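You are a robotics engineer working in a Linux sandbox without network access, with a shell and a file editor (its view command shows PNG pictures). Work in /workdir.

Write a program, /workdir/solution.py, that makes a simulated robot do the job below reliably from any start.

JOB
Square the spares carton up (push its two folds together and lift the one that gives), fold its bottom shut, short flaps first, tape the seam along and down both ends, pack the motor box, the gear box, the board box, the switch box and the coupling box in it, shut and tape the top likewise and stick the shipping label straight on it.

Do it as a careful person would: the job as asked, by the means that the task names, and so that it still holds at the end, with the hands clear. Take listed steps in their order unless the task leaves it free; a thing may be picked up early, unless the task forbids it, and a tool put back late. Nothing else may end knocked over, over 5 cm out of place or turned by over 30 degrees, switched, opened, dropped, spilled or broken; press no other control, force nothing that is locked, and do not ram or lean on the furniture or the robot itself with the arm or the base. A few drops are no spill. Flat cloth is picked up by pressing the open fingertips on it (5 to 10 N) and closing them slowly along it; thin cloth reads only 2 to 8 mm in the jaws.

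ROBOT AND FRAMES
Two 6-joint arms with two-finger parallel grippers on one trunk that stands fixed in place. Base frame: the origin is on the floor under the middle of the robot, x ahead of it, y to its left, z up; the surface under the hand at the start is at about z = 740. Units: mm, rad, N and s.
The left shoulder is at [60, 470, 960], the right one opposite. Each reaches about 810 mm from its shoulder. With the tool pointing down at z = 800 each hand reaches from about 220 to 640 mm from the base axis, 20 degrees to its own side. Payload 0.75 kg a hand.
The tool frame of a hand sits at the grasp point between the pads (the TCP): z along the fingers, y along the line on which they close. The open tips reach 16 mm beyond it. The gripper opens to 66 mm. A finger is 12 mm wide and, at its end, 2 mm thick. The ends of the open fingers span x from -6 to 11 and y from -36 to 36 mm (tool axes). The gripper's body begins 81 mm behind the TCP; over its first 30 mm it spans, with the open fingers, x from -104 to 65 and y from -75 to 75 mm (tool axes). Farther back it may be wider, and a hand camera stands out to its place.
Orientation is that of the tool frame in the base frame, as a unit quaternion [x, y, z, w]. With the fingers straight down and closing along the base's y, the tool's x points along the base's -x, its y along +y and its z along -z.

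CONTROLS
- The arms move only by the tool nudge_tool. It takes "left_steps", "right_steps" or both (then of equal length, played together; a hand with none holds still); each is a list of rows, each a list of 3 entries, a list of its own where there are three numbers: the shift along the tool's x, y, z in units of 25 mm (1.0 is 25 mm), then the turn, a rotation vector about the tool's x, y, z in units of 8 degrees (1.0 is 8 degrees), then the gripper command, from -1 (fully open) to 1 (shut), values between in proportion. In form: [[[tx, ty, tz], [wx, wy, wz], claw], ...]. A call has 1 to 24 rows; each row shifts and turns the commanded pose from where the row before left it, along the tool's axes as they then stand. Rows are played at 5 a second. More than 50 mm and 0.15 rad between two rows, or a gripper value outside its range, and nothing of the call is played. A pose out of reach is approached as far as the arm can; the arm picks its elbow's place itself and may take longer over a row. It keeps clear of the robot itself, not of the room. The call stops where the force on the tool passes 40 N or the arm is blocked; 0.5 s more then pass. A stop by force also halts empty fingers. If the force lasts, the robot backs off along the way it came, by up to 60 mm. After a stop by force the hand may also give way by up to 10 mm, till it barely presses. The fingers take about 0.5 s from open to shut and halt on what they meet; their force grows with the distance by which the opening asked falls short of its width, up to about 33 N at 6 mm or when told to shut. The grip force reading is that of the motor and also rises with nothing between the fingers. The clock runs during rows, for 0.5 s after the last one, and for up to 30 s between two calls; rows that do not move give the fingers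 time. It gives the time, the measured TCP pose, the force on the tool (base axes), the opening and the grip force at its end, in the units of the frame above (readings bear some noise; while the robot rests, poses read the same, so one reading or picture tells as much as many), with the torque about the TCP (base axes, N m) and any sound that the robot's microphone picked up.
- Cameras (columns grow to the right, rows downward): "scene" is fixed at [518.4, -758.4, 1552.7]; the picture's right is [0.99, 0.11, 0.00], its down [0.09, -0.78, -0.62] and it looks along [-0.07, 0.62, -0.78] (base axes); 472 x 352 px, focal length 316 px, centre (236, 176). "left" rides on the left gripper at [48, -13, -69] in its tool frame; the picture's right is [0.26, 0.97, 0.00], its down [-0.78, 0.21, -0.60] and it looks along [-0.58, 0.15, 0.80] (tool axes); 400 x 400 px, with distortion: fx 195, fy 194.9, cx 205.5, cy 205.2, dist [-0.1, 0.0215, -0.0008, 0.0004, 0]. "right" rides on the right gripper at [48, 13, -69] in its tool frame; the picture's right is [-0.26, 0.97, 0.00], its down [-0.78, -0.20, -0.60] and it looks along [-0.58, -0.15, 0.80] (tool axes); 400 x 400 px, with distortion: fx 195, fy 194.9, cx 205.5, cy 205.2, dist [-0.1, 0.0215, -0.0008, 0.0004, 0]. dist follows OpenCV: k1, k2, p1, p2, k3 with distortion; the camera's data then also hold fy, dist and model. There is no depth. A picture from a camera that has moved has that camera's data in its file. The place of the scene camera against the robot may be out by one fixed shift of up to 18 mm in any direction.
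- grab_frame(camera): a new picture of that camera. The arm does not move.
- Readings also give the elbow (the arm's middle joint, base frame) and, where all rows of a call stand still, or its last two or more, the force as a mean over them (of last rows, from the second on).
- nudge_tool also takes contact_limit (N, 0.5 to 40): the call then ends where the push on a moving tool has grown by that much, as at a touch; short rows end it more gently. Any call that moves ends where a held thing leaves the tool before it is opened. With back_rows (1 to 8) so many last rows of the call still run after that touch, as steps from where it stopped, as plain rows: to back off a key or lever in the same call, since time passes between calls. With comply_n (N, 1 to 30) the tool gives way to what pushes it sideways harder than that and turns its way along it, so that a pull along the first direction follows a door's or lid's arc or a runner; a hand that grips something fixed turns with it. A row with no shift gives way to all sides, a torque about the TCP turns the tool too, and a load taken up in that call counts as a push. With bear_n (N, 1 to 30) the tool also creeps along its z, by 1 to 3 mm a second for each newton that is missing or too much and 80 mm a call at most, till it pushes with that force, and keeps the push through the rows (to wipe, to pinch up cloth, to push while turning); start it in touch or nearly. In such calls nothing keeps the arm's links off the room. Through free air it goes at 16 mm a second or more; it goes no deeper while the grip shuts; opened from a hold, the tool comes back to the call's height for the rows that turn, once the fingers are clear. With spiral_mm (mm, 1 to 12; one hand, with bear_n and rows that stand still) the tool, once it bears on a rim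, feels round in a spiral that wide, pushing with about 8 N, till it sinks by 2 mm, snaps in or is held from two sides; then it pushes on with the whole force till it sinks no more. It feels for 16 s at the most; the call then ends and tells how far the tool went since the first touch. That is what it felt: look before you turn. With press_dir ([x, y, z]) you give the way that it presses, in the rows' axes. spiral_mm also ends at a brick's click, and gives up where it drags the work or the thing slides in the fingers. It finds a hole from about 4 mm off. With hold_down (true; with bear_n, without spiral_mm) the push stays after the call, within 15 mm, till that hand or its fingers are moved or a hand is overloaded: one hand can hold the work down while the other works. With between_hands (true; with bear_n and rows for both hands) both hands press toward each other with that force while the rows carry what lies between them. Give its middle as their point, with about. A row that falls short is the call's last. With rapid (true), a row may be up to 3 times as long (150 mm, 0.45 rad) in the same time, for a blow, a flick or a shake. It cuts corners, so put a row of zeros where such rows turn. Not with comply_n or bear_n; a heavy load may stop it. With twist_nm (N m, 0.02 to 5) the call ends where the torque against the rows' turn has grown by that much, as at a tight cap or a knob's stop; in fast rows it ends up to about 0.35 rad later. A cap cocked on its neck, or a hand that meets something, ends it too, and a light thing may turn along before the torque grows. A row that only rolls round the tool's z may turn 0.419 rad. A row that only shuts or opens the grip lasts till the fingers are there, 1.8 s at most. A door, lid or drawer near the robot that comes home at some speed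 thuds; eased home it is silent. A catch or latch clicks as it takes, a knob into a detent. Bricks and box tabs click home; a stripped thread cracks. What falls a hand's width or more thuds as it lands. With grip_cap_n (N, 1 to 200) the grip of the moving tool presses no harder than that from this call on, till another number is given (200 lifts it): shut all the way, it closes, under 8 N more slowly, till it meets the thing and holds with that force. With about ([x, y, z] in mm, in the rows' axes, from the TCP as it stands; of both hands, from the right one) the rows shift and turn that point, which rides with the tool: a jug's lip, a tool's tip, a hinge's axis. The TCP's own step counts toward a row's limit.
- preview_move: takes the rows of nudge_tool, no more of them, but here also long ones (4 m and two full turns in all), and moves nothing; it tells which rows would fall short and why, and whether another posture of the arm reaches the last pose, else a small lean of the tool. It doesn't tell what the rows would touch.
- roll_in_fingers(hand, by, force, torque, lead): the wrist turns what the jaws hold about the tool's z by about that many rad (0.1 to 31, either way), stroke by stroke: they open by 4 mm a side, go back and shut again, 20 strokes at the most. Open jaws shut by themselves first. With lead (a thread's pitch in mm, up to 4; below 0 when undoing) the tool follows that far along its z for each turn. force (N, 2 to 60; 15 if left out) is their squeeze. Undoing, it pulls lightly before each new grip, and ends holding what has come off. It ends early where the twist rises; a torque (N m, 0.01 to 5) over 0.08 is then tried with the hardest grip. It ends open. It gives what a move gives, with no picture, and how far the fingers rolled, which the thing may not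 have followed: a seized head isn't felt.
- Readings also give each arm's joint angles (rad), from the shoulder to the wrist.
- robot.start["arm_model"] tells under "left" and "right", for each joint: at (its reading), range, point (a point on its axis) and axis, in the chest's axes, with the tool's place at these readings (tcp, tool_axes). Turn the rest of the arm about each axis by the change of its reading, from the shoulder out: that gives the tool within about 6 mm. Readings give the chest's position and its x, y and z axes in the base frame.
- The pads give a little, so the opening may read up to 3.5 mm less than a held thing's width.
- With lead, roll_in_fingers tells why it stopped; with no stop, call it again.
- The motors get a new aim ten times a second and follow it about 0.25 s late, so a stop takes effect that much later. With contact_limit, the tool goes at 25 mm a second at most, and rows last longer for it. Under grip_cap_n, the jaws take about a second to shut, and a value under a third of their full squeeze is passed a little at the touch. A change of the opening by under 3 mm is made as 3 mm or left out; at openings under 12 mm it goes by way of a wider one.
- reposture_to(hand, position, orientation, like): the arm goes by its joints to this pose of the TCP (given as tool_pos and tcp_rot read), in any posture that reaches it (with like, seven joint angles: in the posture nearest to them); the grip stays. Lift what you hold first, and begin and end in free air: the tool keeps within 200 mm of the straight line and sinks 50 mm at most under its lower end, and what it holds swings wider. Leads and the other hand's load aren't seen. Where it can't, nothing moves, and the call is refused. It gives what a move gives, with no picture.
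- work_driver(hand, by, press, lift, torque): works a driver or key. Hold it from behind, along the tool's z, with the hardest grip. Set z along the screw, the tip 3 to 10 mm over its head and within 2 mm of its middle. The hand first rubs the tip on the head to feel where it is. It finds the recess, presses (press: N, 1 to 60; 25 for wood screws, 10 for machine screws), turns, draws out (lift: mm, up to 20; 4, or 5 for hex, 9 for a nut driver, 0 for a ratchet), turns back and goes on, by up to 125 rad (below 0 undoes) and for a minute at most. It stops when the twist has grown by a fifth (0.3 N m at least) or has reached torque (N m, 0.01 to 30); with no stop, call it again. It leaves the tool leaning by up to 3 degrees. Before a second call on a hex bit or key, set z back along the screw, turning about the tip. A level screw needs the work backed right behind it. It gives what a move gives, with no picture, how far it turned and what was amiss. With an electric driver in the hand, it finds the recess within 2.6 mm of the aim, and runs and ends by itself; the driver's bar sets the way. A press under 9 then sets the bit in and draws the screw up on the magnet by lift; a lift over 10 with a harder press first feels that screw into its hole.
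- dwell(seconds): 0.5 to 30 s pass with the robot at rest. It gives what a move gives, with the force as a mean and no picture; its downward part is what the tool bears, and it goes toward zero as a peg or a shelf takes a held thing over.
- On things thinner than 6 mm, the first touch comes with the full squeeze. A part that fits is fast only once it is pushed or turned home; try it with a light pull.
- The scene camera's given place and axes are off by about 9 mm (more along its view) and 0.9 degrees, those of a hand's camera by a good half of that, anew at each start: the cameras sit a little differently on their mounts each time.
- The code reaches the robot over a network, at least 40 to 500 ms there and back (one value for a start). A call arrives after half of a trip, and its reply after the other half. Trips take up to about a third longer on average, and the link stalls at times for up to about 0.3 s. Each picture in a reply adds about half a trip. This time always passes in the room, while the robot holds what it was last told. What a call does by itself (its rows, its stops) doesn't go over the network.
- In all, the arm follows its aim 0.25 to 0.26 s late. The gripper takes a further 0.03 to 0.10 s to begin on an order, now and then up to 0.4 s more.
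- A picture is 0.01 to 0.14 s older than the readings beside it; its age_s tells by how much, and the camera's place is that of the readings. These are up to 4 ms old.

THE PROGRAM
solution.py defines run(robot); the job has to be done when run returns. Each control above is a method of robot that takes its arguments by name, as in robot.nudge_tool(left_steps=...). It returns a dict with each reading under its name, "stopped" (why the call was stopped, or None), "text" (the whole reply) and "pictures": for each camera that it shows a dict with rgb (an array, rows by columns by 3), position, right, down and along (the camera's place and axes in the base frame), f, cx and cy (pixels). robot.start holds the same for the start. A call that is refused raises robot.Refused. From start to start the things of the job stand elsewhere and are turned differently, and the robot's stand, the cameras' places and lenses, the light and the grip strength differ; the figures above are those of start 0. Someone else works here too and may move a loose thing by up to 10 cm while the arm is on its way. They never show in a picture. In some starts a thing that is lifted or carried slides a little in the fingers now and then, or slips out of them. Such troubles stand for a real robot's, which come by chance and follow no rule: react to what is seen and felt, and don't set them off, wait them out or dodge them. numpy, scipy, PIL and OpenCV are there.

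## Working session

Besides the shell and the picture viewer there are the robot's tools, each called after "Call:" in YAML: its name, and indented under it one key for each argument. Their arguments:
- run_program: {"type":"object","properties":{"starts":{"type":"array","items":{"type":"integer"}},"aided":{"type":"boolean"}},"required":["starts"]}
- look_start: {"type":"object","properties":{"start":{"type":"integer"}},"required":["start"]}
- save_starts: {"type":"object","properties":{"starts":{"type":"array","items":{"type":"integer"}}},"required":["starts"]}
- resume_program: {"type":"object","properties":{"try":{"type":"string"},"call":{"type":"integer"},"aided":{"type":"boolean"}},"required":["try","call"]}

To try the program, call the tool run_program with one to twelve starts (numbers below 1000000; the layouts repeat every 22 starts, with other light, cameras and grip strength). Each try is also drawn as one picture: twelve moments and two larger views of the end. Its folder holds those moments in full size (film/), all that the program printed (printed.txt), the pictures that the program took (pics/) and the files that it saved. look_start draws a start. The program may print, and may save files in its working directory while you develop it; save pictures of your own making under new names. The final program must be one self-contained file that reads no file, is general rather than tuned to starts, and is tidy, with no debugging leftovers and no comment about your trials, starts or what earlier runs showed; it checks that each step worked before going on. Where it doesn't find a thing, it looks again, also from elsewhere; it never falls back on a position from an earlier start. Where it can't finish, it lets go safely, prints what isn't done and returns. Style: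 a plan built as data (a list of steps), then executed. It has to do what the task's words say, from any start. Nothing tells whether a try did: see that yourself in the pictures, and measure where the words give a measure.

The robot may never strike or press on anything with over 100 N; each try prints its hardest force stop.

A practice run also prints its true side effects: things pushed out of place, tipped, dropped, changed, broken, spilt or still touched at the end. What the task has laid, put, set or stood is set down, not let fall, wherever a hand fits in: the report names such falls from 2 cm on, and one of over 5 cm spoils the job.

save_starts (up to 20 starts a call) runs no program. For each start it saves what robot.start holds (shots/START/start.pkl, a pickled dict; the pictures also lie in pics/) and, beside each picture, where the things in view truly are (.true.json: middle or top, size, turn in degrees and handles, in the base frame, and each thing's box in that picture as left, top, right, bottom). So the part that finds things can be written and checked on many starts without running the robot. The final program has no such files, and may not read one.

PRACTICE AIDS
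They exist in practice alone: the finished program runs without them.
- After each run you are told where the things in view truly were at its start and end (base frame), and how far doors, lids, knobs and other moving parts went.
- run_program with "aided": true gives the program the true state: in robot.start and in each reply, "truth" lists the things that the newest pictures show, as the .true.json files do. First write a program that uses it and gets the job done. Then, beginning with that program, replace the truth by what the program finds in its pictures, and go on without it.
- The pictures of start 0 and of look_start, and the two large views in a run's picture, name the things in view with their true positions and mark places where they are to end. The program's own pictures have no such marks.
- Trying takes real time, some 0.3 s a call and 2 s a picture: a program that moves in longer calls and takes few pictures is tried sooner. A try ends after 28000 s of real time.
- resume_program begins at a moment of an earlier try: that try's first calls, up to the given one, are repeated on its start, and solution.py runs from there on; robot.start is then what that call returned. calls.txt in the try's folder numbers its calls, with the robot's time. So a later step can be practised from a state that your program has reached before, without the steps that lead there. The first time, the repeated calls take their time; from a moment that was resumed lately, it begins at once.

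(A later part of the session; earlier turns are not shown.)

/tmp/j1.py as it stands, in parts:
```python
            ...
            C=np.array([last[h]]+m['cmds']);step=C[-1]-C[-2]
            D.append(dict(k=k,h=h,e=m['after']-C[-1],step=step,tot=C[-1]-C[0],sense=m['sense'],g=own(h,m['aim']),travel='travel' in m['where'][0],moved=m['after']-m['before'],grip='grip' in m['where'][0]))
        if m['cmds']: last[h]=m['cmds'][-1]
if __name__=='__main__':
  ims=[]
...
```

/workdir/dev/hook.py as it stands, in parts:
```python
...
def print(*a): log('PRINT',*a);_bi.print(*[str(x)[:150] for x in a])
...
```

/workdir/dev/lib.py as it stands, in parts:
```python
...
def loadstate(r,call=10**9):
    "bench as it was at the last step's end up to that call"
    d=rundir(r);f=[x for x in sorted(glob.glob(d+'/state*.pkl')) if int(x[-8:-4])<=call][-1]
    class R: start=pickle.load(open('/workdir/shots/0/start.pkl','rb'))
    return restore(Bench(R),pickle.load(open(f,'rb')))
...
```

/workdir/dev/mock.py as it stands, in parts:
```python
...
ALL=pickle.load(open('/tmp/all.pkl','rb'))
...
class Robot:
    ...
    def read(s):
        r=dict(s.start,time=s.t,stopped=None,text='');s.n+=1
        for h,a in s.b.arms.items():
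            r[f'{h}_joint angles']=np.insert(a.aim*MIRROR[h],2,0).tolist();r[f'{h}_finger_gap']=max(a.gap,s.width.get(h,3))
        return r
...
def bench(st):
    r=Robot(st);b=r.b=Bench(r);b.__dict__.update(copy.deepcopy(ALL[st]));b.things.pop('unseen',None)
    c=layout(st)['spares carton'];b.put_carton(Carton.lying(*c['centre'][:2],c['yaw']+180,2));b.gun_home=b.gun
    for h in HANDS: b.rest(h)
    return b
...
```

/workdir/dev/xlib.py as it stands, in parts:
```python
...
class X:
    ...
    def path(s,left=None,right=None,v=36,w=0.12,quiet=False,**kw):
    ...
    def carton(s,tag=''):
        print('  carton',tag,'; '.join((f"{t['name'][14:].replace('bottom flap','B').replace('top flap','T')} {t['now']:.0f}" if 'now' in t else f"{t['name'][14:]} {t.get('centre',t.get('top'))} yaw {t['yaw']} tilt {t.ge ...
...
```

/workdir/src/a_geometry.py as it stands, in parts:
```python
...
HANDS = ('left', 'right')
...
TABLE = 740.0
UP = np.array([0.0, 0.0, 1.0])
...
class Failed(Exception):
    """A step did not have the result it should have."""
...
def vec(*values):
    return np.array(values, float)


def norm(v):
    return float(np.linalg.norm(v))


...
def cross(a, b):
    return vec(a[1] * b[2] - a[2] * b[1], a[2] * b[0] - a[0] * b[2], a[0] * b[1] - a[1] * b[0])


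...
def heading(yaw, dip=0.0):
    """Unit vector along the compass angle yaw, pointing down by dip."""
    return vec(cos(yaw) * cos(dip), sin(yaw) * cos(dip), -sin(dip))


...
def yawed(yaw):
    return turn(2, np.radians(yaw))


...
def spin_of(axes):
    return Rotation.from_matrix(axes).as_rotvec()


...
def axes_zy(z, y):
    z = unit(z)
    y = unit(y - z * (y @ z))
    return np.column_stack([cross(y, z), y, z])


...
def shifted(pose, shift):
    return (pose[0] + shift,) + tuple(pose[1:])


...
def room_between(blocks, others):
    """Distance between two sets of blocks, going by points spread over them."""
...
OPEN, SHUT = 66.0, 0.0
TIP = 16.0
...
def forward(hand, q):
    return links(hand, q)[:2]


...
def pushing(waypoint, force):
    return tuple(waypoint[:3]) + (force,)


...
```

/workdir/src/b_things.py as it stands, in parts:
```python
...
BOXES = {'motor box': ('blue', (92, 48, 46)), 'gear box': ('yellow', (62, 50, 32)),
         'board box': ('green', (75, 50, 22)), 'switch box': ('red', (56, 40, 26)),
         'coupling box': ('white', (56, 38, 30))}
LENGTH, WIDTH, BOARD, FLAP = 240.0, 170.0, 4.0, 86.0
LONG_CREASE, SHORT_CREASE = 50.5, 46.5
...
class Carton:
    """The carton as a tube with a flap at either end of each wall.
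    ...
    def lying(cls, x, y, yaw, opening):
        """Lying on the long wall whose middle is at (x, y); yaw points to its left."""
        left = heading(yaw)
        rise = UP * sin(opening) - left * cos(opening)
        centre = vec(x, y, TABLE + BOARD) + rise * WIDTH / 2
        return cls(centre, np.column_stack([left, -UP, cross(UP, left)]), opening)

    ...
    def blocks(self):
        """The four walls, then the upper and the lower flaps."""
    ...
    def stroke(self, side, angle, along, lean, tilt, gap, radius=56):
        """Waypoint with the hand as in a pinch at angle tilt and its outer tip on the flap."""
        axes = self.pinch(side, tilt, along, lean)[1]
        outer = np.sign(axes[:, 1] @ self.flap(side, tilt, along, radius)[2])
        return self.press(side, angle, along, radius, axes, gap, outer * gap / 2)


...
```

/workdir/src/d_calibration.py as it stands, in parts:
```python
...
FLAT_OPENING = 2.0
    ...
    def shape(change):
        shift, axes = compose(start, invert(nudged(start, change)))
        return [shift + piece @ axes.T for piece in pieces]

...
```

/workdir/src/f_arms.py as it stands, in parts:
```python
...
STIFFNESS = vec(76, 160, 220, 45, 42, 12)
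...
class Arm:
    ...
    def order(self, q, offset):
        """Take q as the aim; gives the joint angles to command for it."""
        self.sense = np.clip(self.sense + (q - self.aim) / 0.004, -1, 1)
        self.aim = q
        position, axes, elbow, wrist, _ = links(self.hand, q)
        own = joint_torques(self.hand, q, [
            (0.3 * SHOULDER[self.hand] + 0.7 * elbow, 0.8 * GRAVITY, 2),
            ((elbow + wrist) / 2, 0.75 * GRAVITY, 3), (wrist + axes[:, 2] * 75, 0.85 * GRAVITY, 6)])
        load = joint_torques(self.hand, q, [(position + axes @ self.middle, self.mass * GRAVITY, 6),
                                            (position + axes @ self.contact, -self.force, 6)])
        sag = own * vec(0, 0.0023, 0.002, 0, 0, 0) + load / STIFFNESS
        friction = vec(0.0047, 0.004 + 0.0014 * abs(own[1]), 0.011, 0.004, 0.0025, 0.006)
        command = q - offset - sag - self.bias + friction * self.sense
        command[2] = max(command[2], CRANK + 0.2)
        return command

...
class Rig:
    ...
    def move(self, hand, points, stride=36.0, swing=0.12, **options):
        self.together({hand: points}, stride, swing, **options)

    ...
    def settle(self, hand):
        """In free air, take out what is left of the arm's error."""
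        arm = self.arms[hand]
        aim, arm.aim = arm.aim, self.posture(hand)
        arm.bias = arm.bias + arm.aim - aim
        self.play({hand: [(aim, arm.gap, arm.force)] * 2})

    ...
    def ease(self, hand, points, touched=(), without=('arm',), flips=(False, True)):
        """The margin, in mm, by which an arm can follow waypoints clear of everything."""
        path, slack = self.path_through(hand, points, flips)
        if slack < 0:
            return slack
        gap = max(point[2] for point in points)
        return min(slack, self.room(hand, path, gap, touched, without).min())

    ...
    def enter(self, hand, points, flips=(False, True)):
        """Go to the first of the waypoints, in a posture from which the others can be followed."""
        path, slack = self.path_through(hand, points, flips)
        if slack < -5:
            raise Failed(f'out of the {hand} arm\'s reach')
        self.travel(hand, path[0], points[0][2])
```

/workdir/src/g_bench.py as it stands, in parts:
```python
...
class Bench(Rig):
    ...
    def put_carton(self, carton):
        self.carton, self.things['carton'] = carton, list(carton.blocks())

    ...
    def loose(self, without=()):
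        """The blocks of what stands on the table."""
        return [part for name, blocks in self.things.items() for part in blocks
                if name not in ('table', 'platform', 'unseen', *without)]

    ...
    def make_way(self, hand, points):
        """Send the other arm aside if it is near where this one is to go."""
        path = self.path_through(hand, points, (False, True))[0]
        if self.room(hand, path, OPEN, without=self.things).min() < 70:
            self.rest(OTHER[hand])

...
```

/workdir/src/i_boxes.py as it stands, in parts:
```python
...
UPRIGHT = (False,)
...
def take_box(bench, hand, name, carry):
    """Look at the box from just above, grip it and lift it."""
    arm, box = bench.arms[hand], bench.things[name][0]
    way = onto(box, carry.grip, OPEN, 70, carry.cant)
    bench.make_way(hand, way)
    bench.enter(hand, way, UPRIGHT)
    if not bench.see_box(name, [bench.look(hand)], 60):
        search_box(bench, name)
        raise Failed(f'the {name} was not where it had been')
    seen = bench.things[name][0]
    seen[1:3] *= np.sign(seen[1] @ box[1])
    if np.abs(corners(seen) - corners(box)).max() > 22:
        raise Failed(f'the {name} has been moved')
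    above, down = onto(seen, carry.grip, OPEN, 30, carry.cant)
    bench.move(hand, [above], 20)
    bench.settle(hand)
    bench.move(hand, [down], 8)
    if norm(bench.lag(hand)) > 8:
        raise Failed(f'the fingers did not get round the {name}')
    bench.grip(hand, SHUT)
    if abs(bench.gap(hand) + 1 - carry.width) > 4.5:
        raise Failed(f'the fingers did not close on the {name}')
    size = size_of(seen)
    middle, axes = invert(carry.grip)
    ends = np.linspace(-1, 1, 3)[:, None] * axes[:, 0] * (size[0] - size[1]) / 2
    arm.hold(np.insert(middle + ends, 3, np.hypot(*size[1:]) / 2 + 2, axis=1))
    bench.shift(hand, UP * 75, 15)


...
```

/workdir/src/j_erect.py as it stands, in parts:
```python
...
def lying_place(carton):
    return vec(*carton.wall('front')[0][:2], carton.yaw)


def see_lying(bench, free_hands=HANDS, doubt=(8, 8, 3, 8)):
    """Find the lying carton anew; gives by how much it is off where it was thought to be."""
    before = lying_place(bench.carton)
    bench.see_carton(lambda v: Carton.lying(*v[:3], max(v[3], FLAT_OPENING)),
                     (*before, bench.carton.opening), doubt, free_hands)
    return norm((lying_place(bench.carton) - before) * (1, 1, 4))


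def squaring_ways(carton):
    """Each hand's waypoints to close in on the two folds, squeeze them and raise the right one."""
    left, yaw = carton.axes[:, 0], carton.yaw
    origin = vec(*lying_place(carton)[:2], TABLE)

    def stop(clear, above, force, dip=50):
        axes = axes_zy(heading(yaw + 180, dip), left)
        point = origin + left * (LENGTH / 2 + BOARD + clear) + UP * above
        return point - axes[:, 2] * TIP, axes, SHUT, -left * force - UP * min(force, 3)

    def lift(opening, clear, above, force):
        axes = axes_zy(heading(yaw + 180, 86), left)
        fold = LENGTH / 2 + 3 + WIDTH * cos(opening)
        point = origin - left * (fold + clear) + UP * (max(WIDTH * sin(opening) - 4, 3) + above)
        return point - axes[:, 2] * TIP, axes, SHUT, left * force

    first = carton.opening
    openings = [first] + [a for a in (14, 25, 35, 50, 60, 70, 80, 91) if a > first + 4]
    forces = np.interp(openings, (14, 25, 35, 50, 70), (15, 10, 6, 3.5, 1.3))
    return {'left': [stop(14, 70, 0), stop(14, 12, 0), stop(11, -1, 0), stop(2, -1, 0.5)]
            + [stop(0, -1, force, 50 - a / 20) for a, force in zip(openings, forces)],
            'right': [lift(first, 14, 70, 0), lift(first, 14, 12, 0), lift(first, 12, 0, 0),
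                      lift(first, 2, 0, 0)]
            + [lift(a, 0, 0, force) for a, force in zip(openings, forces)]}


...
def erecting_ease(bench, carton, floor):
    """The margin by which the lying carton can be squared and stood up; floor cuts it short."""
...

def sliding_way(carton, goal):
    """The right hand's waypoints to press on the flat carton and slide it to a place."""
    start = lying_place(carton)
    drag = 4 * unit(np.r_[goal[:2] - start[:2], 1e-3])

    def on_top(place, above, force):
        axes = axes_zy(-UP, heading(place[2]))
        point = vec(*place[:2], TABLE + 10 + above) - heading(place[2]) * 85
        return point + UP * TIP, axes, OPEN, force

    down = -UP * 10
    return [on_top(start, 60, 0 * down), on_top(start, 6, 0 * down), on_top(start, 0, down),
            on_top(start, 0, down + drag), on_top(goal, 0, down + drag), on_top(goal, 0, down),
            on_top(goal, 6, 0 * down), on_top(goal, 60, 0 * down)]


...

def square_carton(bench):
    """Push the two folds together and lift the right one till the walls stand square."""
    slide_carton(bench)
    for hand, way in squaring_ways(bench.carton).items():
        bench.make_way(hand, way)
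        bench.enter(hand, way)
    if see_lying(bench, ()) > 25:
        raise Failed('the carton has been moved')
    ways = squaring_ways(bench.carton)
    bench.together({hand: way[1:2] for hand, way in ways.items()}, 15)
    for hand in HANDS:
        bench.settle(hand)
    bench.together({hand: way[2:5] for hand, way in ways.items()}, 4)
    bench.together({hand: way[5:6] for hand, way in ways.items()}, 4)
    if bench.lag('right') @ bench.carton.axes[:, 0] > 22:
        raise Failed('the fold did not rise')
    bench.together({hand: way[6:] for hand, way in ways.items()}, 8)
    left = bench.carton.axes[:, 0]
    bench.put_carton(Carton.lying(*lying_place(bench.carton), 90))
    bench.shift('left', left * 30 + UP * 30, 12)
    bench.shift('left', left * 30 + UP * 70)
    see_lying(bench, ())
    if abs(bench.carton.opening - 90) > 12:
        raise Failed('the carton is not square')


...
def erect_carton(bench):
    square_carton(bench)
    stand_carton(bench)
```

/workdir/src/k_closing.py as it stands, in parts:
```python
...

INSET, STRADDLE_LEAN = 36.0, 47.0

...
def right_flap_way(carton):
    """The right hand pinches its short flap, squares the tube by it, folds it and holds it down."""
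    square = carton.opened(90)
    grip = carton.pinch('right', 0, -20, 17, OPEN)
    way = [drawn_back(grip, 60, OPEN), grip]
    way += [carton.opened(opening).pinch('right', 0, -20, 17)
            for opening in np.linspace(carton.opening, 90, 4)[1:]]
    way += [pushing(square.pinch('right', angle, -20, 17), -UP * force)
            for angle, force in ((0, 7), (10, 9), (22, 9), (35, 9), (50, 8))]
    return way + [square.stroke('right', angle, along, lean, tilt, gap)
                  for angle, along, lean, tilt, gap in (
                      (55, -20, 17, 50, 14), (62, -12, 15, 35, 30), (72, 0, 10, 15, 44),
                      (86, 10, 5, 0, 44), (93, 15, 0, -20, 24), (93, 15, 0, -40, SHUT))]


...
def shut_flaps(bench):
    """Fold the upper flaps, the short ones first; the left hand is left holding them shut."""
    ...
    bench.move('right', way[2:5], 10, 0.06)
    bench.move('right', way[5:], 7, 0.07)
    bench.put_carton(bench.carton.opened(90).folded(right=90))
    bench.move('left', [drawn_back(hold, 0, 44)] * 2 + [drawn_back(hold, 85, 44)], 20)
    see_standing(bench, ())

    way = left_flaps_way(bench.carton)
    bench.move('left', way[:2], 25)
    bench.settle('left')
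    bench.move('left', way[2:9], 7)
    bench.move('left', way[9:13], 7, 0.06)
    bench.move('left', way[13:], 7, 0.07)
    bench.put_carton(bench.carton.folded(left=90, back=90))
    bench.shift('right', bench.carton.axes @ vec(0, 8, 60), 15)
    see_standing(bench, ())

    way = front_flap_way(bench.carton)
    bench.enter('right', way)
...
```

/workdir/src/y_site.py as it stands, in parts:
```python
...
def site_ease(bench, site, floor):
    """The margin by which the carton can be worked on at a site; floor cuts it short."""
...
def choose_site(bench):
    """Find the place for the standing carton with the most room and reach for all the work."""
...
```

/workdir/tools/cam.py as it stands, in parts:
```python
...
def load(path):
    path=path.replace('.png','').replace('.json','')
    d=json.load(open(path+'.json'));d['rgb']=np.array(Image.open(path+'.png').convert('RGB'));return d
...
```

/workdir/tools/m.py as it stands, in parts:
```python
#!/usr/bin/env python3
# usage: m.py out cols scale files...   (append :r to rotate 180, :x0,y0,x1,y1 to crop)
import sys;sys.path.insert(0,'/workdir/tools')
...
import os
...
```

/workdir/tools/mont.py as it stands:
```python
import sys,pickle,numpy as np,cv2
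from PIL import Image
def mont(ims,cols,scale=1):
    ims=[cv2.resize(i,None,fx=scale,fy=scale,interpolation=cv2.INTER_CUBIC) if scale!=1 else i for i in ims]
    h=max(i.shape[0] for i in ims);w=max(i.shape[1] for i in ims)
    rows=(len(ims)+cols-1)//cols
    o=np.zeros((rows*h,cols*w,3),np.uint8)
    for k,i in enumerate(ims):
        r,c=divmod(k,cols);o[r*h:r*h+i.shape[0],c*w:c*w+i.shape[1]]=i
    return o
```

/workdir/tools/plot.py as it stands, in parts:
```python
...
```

View /workdir/v/a.png

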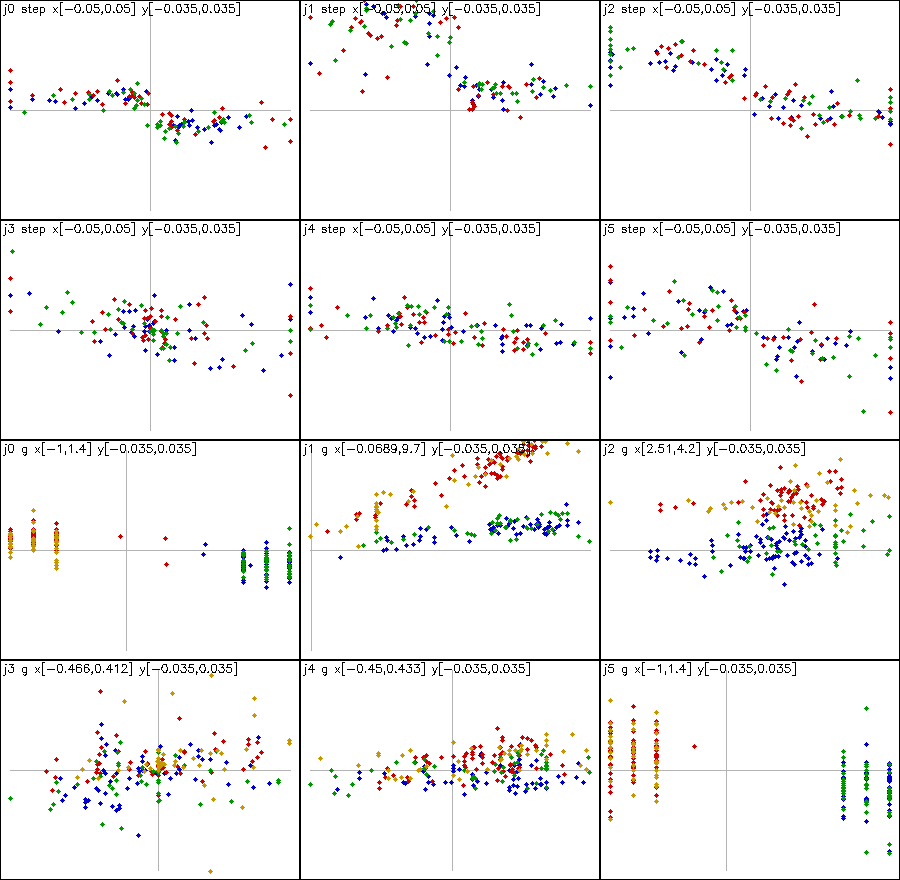

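```bash
cd /workdir; cat > /tmp/j2.py <<'E'
exec(open('/tmp/j1.py').read().split("if __name__")[0].replace("grip='grip'","q=m['aim'],grip='grip'"))
np.set_printoptions(precision=4)
def feats(d,j):
    s=d['sense'][j];g=d['g'][j];fast=np.clip(abs(d['step'][j])/.04,0,1)
    return [1,g,s,s*abs(g),s*fast] if j in(1,2,3,4) else [1,s,s*fast]
for sel,name in((lambda d:not d['travel'],'moves'),(lambda d:d['travel'],'travel')):
    S=[d for d in D if sel(d)];R=[]
    for j in range(6):
        A=np.array([feats(d,j) for d in S]);y=np.array([d['e'][j] for d in S]);c=np.linalg.lstsq(np.vstack([A,np.eye(A.shape[1])*.3]),np.r_[y,np.zeros(A.shape[1])],rcond=None)[0];r=y-A@c;R.append(r)
        print(name,j,c,'sd %.4f'%r.std(),[ '%.4f'%np.mean([x for x,d in zip(r,S) if d['k']==k and d['h']==h]) for k in range(3) for h in HANDS] if name=='moves' else '')
    R=np.array(R).T;P=np.array([forward(d['h'],d['q']+r)[0]-forward(d['h'],d['q'])[0] for d,r in zip(S,R)]);print('cart sd',P.std(0))
    if name=='moves': print(np.corrcoef(R.T).round(1))
G=[d for d in D if d['grip']];print('still',np.array([d['moved'] for d in G]).std(0))
E
python /tmp/j2.py; python - <<'E'
import sys;sys.path.insert(0,'/workdir/dev')
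from lib import *
np.set_printoptions(precision=1)
for st,ns in((12,(101,102,103,104,108,109,110,111,115,116,117,118)),):
  for m in pickle.load(open(f'/workdir/runs/065_start{st}/moves.pkl','rb')):
    if m['n'] in ns: print(m['n'],vec(*m['felt']),(m['cmds'][-1]-m['after'])*STIFFNESS,m['sense'],m['aim'] if m['n']==101 else '')
E
```

```text
moves 0 [-0.0003 -0.0048 -0.    ] sd 0.0028 ['-0.0004', '-0.0000', '0.0011', '0.0003', '-0.0003', '-0.0008']
moves 1 [ 0.0012  0.0027 -0.0018 -0.0014 -0.0019] sd 0.0023 ['0.0005', '0.0010', '-0.0007', '0.0006', '-0.0008', '-0.0006']
moves 2 [-0.0056  0.0042 -0.0072  0.0003 -0.0043] sd 0.0040 ['-0.0018', '-0.0008', '0.0012', '-0.0014', '0.0032', '-0.0004']
moves 3 [ 0.0017  0.0132 -0.0003 -0.0028 -0.0067] sd 0.0067 ['0.0011', '-0.0016', '-0.0002', '0.0018', '0.0000', '-0.0011']
moves 4 [ 0.0002  0.0053 -0.0007 -0.0022 -0.0033] sd 0.0040 ['0.0001', '0.0003', '-0.0007', '0.0001', '-0.0018', '0.0020']
moves 5 [-0.0013 -0.0048 -0.0024] sd 0.0076 ['-0.0006', '0.0007', '0.0026', '-0.0029', '0.0013', '-0.0011']
cart sd [0.8087 0.9327 0.8781]
[[ 1.   0.1  0.  -0.4  0.1  0.5]
 [ 0.1  1.  -0.7  0.1  0.3 -0.1]
 [ 0.  -0.7  1.  -0.  -0.5  0. ]
 [-0.4  0.1 -0.   1.  -0.2 -0.9]
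 [ 0.1  0.3 -0.5 -0.2  1.   0.2]
 [ 0.5 -0.1  0.  -0.9  0.2  1. ]]
travel 0 [-0.0009 -0.0036  0.    ] sd 0.0035 
travel 1 [ 0.0037  0.0023 -0.0016 -0.0014 -0.0004] sd 0.0031 
travel 2 [-0.0019  0.003  -0.0123  0.0015 -0.0064] sd 0.0048 
travel 3 [ 0.0001  0.0061 -0.0028 -0.0064  0.0016] sd 0.0084 
travel 4 [ 0.0015  0.0085 -0.0011 -0.0051  0.0005] sd 0.0036 
travel 5 [-0.0004 -0.0057 -0.0051] sd 0.0088 
cart sd [1.1081 1.0002 1.0193]
still [0.001  0.0013 0.0025 0.0057 0.0016 0.0057]
101 [2.2 1.2 5.7] [-0.7 -0.9 -0.2  0.1 -0.2 -0.1] [-1.  1.  1.  1. -1. -1.] [ 0.   0.6  1.6  0.   0.9 -0.3]
102 [-9.   1.9 20.2] [-1.2  2.1  0.4  0.  -0.5 -0.1] [-1.  1.  1.  1. -1. -1.] 
103 [-7.5  8.3 17.4] [-4.   1.5  0.7 -0.5 -0.7 -0.2] [-1.   0.8  1.   1.  -1.  -1. ] 
104 [-11.1  15.3  19.5] [-6.9  2.2 -1.1 -1.  -0.9 -0.3] [-1.   1.   0.3  1.  -0.6 -1. ] 
108 [-0.2 -1.2  7.2] [ 0.5 -1.1 -0.   0.1 -0.2  0.1] [ 1.   1.   0.9  1.  -1.   1. ] 
109 [-11.9  -2.5  24.8] [ 1.   3.2  0.9  0.4 -0.5 -0. ] [ 1.  1.  1.  1. -1.  1.] 
110 [-17.1  -9.8  25.1] [ 3.7  3.1 -1.   0.8 -0.8  0.3] [ 1.   1.  -0.2  1.  -0.4  1. ] 
111 [-21.5 -16.1  26.1] [ 6.1  2.9 -2.6  1.1 -1.2  0.3] [ 1.   1.  -1.   1.   0.6  1. ] 
115 [-1.2  0.5  5.6] [-0.6 -0.9 -0.1  0.  -0.2 -0.1] [-1.  1.  1.  1. -1. -1.] 
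116 [-7.8  1.8 21.8] [-0.6  2.   0.2 -0.  -0.9 -0.1] [-1.  1.  1.  1. -1. -1.] 
117 [-23.1   0.2  20.9] [-0.5  2.4 -5.6 -0.1 -0.8 -0.2] [-1.  1. -1.  1.  1. -1.] 
118 [-22.7   1.2  19.6] [-0.4  2.1 -4.5 -0.1 -0.9 -0.1] [-1.  1. -1.  1.  1. -1.] 
```

```bash
cd /workdir; ls runs/064_start2/pics | grep png | tail -14 | tr '\n' ' '; cd runs/064_start2/pics; python ../../../tools/m.py a 3 2 $(ls *scene.png | tail -10 | head -6 | sed 's/$/:90,0,330,200/')
```

```text
270_scene.png 272_scene.png 274_scene.png 276_scene.png 278_scene.png 279_scene.png 281_scene.png 283_scene.png 285_scene.png 287_scene.png 289_scene.png 291_scene.png 292_scene.png 295_scene.png 
```

View /workdir/v/a.png

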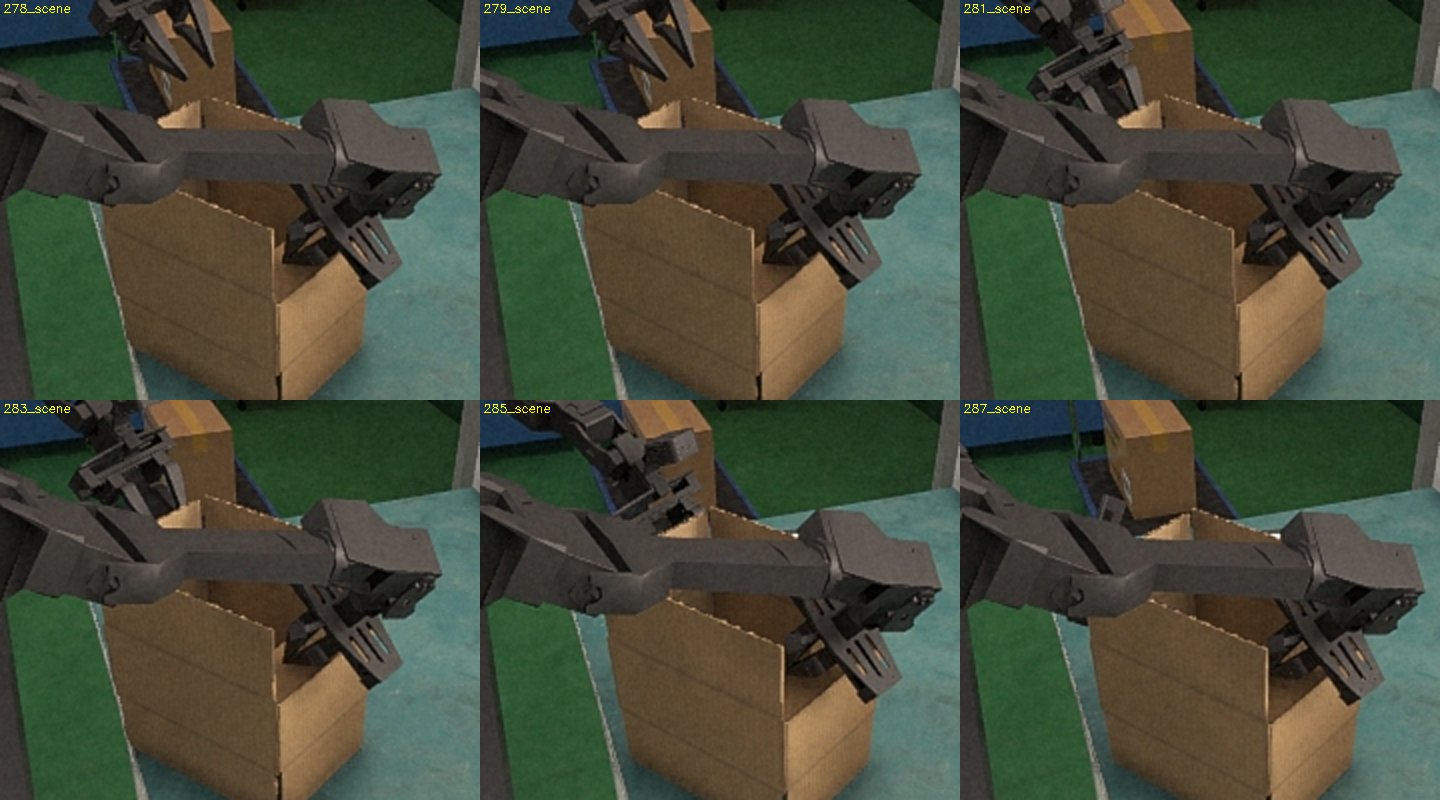

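```bash
cd /workdir; python - <<'E'
import sys;sys.path.insert(0,'/workdir/dev')
from lib import *
T=loadstate('064_start2').truth
for n,t in T.items():
    if 'spares' in n: print(n[13:],{k:v for k,v in t.items() if k in('size','now','centre','yaw','tilt')})
print(T['spares carton left bottom flap'])
E
```

```text
 {'centre': [393.0, -290.0, 876.0], 'size': [240.0, 101.0, 4.0], 'yaw': -51.0, 'tilt': 90}
 inside {'size': [228.0, 158.0], 'yaw': -85.0}
 back bottom flap {'centre': [532.0, -187.0, 970.0], 'now': 0.7}
 back wall {'centre': [533.0, -187.0, 876.0], 'now': 92.2}
 right bottom flap {'centre': [513.0, -299.0, 928.0], 'now': 84.0}
 right wall {'centre': [539.0, -334.0, 876.0], 'now': 87.8}
 back top flap {'centre': [520.0, -140.0, 783.0], 'now': -2.0}
 right top flap {'centre': [538.0, -334.0, 787.0], 'now': 0.2}
 front bottom flap {'centre': [393.0, -290.0, 970.0], 'now': 0.1}
 left bottom flap {'centre': [388.0, -144.0, 966.0], 'now': 1.3}
 left wall {'centre': [387.0, -143.0, 876.0], 'now': 87.8}
 left top flap {'centre': [504.0, -202.0, 749.0], 'now': 0.1}
 front top flap {'centre': [393.0, -290.0, 783.0], 'now': 0.7}
{'name': 'spares carton left bottom flap', 'centre': [388.0, -144.0, 966.0], 'handles': [[410.0, -128.0, 1001.0]], 'moves': 'turns', 'axis': [0.81, 0.59, 0.0], 'pivot': [387.0, -143.0, 923.0], 'now': 1.3, 'shut_open': [90.0, 0.0]}
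```

```bash
cd /workdir; cat > /tmp/j3.py <<'E'
exec(open('/tmp/j1.py').read().split("if __name__")[0].replace("grip='grip'","q=m['aim'],grip='grip'"))
np.set_printoptions(precision=4)
S=[d for d in D if not d['travel']]
for d in D:
    p,a=forward(d['h'],d['q']);d['J']=np.column_stack([np.r_[forward(d['h'],d['q']+e*1e-4)[0]-p,60*spin_of(a.T@forward(d['h'],d['q']+e*1e-4)[1])]/1e-4 for e in np.eye(6)])
def res(x,S): return np.array([d['J']@(d['e']-np.r_[0,x[:4],0]*d['g']+d['sense']*(x[4:10]+np.eye(6)[1]*x[10]*abs(d['g'][1]))) for d in S])
x0=vec(.0023,.002,0,0,.0047,.004,.011,.004,.0025,.006,.0014)
x=least_squares(lambda x:res(x,S).ravel(),x0,x_scale=1e-3).x;print(x)
for y in(x0,x): print(res(y,S).mean(0),res(y,S).std(0),res(y,[d for d in D if d['travel']]).std(0))
for k in range(3):
  for h in HANDS: print(k,h,res(x,[d for d in S if d['k']==k and d['h']==h]).mean(0)[:3])
E
python /tmp/j3.py
```

```text
[0.0028 0.0027 0.0168 0.0042 0.0047 0.0032 0.0079 0.0021 0.0016 0.0048 0.0012]
[-0.7356  0.3657 -2.9025  0.1925  0.1415  0.014 ] [0.9522 1.2977 1.6305 0.3351 0.3225 0.1993] [1.4291 1.3061 1.8634 0.3602 0.3528 0.2545]
[ 0.129   0.0452 -0.0475  0.0138  0.0871  0.0128] [0.8121 0.8883 0.8182 0.1668 0.1441 0.1835] [1.2832 0.989  1.0235 0.154  0.1963 0.2075]
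0 left [ 0.0736 -0.4658  0.3433]
0 right [ 0.0508 -0.096  -0.2972]
1 left [ 0.3444  0.6038 -0.3322]
1 right [ 0.4134  0.2491 -0.0335]
2 left [-0.1006  0.2381 -0.3332]
2 right [-0.0076 -0.2582  0.3675]
```

```bash
cd /workdir; python - <<'E'
s=open('src/f_arms.py').read()
s=s.replace("sag = own * vec(0, 0.0023, 0.002, 0, 0, 0) + load / STIFFNESS","sag = own * vec(0, 0.0028, 0.0027, 0.017, 0.004, 0) + load / STIFFNESS")
s=s.replace("friction = vec(0.0047, 0.004 + 0.0014 * abs(own[1]), 0.011, 0.004, 0.0025, 0.006)","friction = vec(0.0047, 0.0032 + 0.0012 * abs(own[1]), 0.008, 0.002, 0.0016, 0.005)")
open('src/f_arms.py','w').write(s)

s=open('src/i_boxes.py').read()
s=s.replace("""    bench.move(hand, [above], 20)
    bench.settle(hand)
    bench.move(hand, [down], 8)
""","""    bench.move(hand, [above, down], 9)
""")
open('src/i_boxes.py','w').write(s)

s=open('src/j_erect.py').read()
old=s[s.index("def sliding_way"):s.index("def square_carton")]
new='''def push_track(start, side, offset, slant, length):
    """The flat carton's places, and the fingertip's points, in a push on one of its four edges."""
    half = vec(LENGTH / 2 + WIDTH / 2 + BOARD, LONG_CREASE + FLAP, 0)
    contact = yawed(90 * side) @ vec(1, offset, 0) * half
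    force = heading(90 * side + 180 + slant)
    rate = np.degrees(cross(contact, force)[2] / 150 ** 2)
    yaw = start[2]
    middle, track = vec(*start[:2], TABLE + 3) - heading(yaw) * WIDTH / 2, []
    for _ in range(length // 10 + 1):
        place = vec(*(middle + heading(yaw) * WIDTH / 2)[:2], yaw)
        track.append((place, middle + yawed(yaw) @ contact, heading(yaw + 90 * side)))
        middle, yaw = middle + yawed(yaw + rate * 5) @ force * 10, yaw + rate * 10
    return track


def pushing_way(track, roll):
    way = [(point + outward * 5 + UP * TIP, axes_zy(-UP, outward * roll), SHUT, -outward)
           for _, point, outward in track]
    before, after = shifted(way[0][:3], track[0][2] * 12), shifted(way[-1][:3], track[-1][2] * 10)
    return [shifted(before, UP * 70), before] + way + [after, shifted(after, UP * 70)]


def squaring_place(bench):
    """The nearest place where both hands can work on the flat carton."""
    places = np.array(list(itertools.product(range(340, 521, 20), range(-300, -99, 20),
                                             range(80, 126, 9))), float)
    distances = np.linalg.norm((places - lying_place(bench.carton)) * (1, 1, 3), axis=1)
    for margin, place in itertools.product((12, 6, 3), places[np.argsort(distances)]):
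        if erecting_ease(bench, Carton.lying(*place, FLAT_OPENING), margin) > margin:
            return place
    raise Failed('no place to square the carton')


def plan_push(bench, goal):
    """The hand, its waypoints and the carton's new place for the push that ends nearest to goal."""
    start, obstacles = lying_place(bench.carton), bench.loose(['carton'])
    least = min(room_between(bench.carton.blocks(), obstacles), 12) - 4
    tracks = [push_track(start, *push, 180) for push in itertools.product(
        range(4), np.linspace(-0.8, 0.8, 9), (0, -14, 14, -28, 28))]
    tracks = [track[:end] for track in tracks for end in range(2, len(track) + 1)]
    for track in sorted(tracks, key=lambda track: norm((track[-1][0] - goal) * (1, 1, 3)))[:400]:
        for hand, roll in itertools.product(HANDS[::-1], (1, -1)):
            way = pushing_way(track, roll)
            if (bench.ease(hand, way, ['table'], ('arm', 'carton'), UPRIGHT) > 4
                    and all(room_between(Carton.lying(*place, FLAT_OPENING).blocks(), obstacles)
                            > least for place, _, _ in track[::-3])):
                return hand, way, track[-1][0]
    raise Failed('no way to push the flat carton')


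def slide_carton(bench):
    """Push the flat carton to where both hands can work on it."""
    see_lying(bench)
    for _ in range(7):
        if erecting_ease(bench, bench.carton, 2) > 2:
            return
        hand, way, place = plan_push(bench, squaring_place(bench))
        bench.make_way(hand, way)
        bench.enter(hand, way, UPRIGHT)
        if see_lying(bench, ()) < 8:
            bench.move(hand, way[1:], 16)
            bench.put_carton(Carton.lying(*place, FLAT_OPENING))
            see_lying(bench, doubt=(14, 14, 6, 2))
    raise Failed('the flat carton does not slide to where it can be squared')


'''
s=s.replace(old,new)
s=s.replace("""    for hand in HANDS:
        bench.settle(hand)
""","")
s=s.replace("+ [stop(0, -1, force, 50 - a / 20) for a, force in zip(openings, forces)],","+ [stop(0, -1, force / 2, 50 - a / 20) for a, force in zip(openings, forces)],")
s=s.replace("(15, 10, 6, 3.5, 1.3))","(16, 11, 6, 3.5, 1.3))")
open('src/j_erect.py','w').write(s)

s=open('src/k_closing.py').read()
s=s.replace("    bench.settle('left')\n","")
s=s.replace("""    return way + [square.stroke('right', angle, along, lean, tilt, gap)
                  for angle, along, lean, tilt, gap in (
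                      (55, -20, 17, 50, 14), (62, -12, 15, 35, 30), (72, 0, 10, 15, 44),
                      (86, 10, 5, 0, 44), (93, 15, 0, -20, 24), (93, 15, 0, -40, SHUT))]
""","""    way += [square.stroke('right', angle, along, lean, tilt, gap)
            for angle, along, lean, tilt, gap in (
                (55, -20, 17, 50, 14), (62, -12, 15, 35, 30), (72, 0, 10, 15, 44),
                (86, 10, 5, 0, 44), (90, 15, 0, -20, 24), (90, 15, 0, -40, SHUT))]
    return way + [pushing(square.stroke('right', 90, 15, 0, HOLD_TILT, SHUT), -UP * HOLD)]
""").replace("INSET, STRADDLE_LEAN = 36.0, 47.0","INSET, STRADDLE_LEAN, HOLD_TILT, HOLD = 36.0, 47.0, -62.0, 11.0")
open('src/k_closing.py','w').write(s)
E
cat > /tmp/t12.py <<'E'
import sys;sys.path.insert(0,'/workdir/dev')
from mock import *
p0=lib.plan_push
def pp(b,g):
    r=p0(b,g);print('   push',lying_place(b.carton),g,r[0],r[2]);return r
lib.plan_push=pp
for st in ALL:
    b=bench(st);t=time.time()
    for n in BOXES: del b.things[n]
    try: choose_site(b);print(st,b.site,site_ease(b,b.site,-99));erect_carton(b);shut_flaps(b);print(st,'ok',round(time.time()-t))
    except Failed as e: print(st,e,lying_place(b.carton))
E
python /tmp/t12.py
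```

```text
0 [ 454.2 -193.1  119. ] 18.41596102255403
   push [ 420. -255.  109.] [ 460. -220.   98.] right [ 464.6 -224.7   98.7]
0 ok 5
2 [ 454.2 -193.1  119. ] 18.41596102255403
2 ok 4
5 [ 454.2 -193.1  119. ] 18.41596102255403
   push [ 447. -242.   74.] [ 440. -200.   89.] right [ 449.  -206.7   88.9]
5 ok 5
10 [ 437.4 -206.8  116.7] 19.592625806429965
   push [ 441. -346.   92.] [ 460. -220.   98.] right [ 447.4 -218.6  100. ]
10 ok 6
12 [ 412.6 -219.2  113.4] 14.879980592685389
   push [ 479. -377.  110.] [ 380. -280.   98.] right [ 425.4 -261.3  102. ]
   push [ 425.4 -261.3  102. ] [ 400. -240.  107.] right [ 405.1 -236.4  106.3]
   push [ 405.1 -236.4  106.3] [ 400. -240.  107.] right [ 396.2 -241.5  106.5]
12 ok 24
15 [ 454.2 -193.1  119. ] 18.41596102255403
   push [ 361. -123.  111.] [ 460. -140.   98.] right [ 431.3 -170.7   93.5]
15 ok 7
16 [ 504.5 -170.6  123.3] 13.41037186984451
   command 59 off right
16 ok 4
21 [ 454.2 -193.1  119. ] 18.41596102255403
   push [ 520. -334.   71.] [ 460. -220.   98.] right [ 418.7 -267.    87.3]
   push [ 418.7 -267.    87.3] [ 460. -220.   98.] right [ 473.8 -227.4   96.8]
   push [ 473.8 -227.4   96.8] [ 460. -220.   98.] right [ 468.  -218.4   98.2]
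21 ok 7
```

```bash
cd /workdir && ls && wc -l src/*.py dev/*.py && ls runs | tail -5
```

```text
dev
pics
runs
shots
solution.py
src
start0
tools
v
   301 src/a_geometry.py
   146 src/b_things.py
   224 src/c_vision.py
   133 src/d_calibration.py
   160 src/e_survey.py
   259 src/f_arms.py
   116 src/g_bench.py
    89 src/h_prepare.py
   172 src/i_boxes.py
   202 src/j_erect.py
   107 src/k_closing.py
    42 src/l_taping.py
    28 src/m_flip.py
    42 src/y_site.py
    56 src/z_plan.py
    12 dev/b.py
    37 dev/cl.py
    22 dev/e1.py
    21 dev/e10.py
    28 dev/e11.py
    17 dev/e12.py
     7 dev/e13.py
    30 dev/e14.py
    41 dev/e15.py
    27 dev/e16.py
    45 dev/e17.py
    45 dev/e18.py
    44 dev/e19.py
    15 dev/e2.py
    56 dev/e20.py
    49 dev/e21.py
    53 dev/e22.py
    62 dev/e23.py
    59 dev/e24.py
    56 dev/e25.py
    56 dev/e26.py
    57 dev/e27.py
    62 dev/e28.py
    59 dev/e29.py
    17 dev/e3.py
    62 dev/e30.py
    64 dev/e31.py
    63 dev/e32.py
    60 dev/e33.py
    19 dev/e4.py
    86 dev/e40.py
    20 dev/e5.py
     5 dev/e6.py
    11 dev/e7.py
     7 dev/e8.py
    17 dev/e9.py
    37 dev/geo.py
    17 dev/gunlib.py
    94 dev/hook.py
    45 dev/lib.py
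    13 dev/mk.py
    51 dev/mock.py
    21 dev/stand.py
     1 dev/x1.py
    25 dev/x2.py
   219 dev/xlib.py
  3991 total
064_start4
064_start5
065_start10
065_start12
065_start24
```

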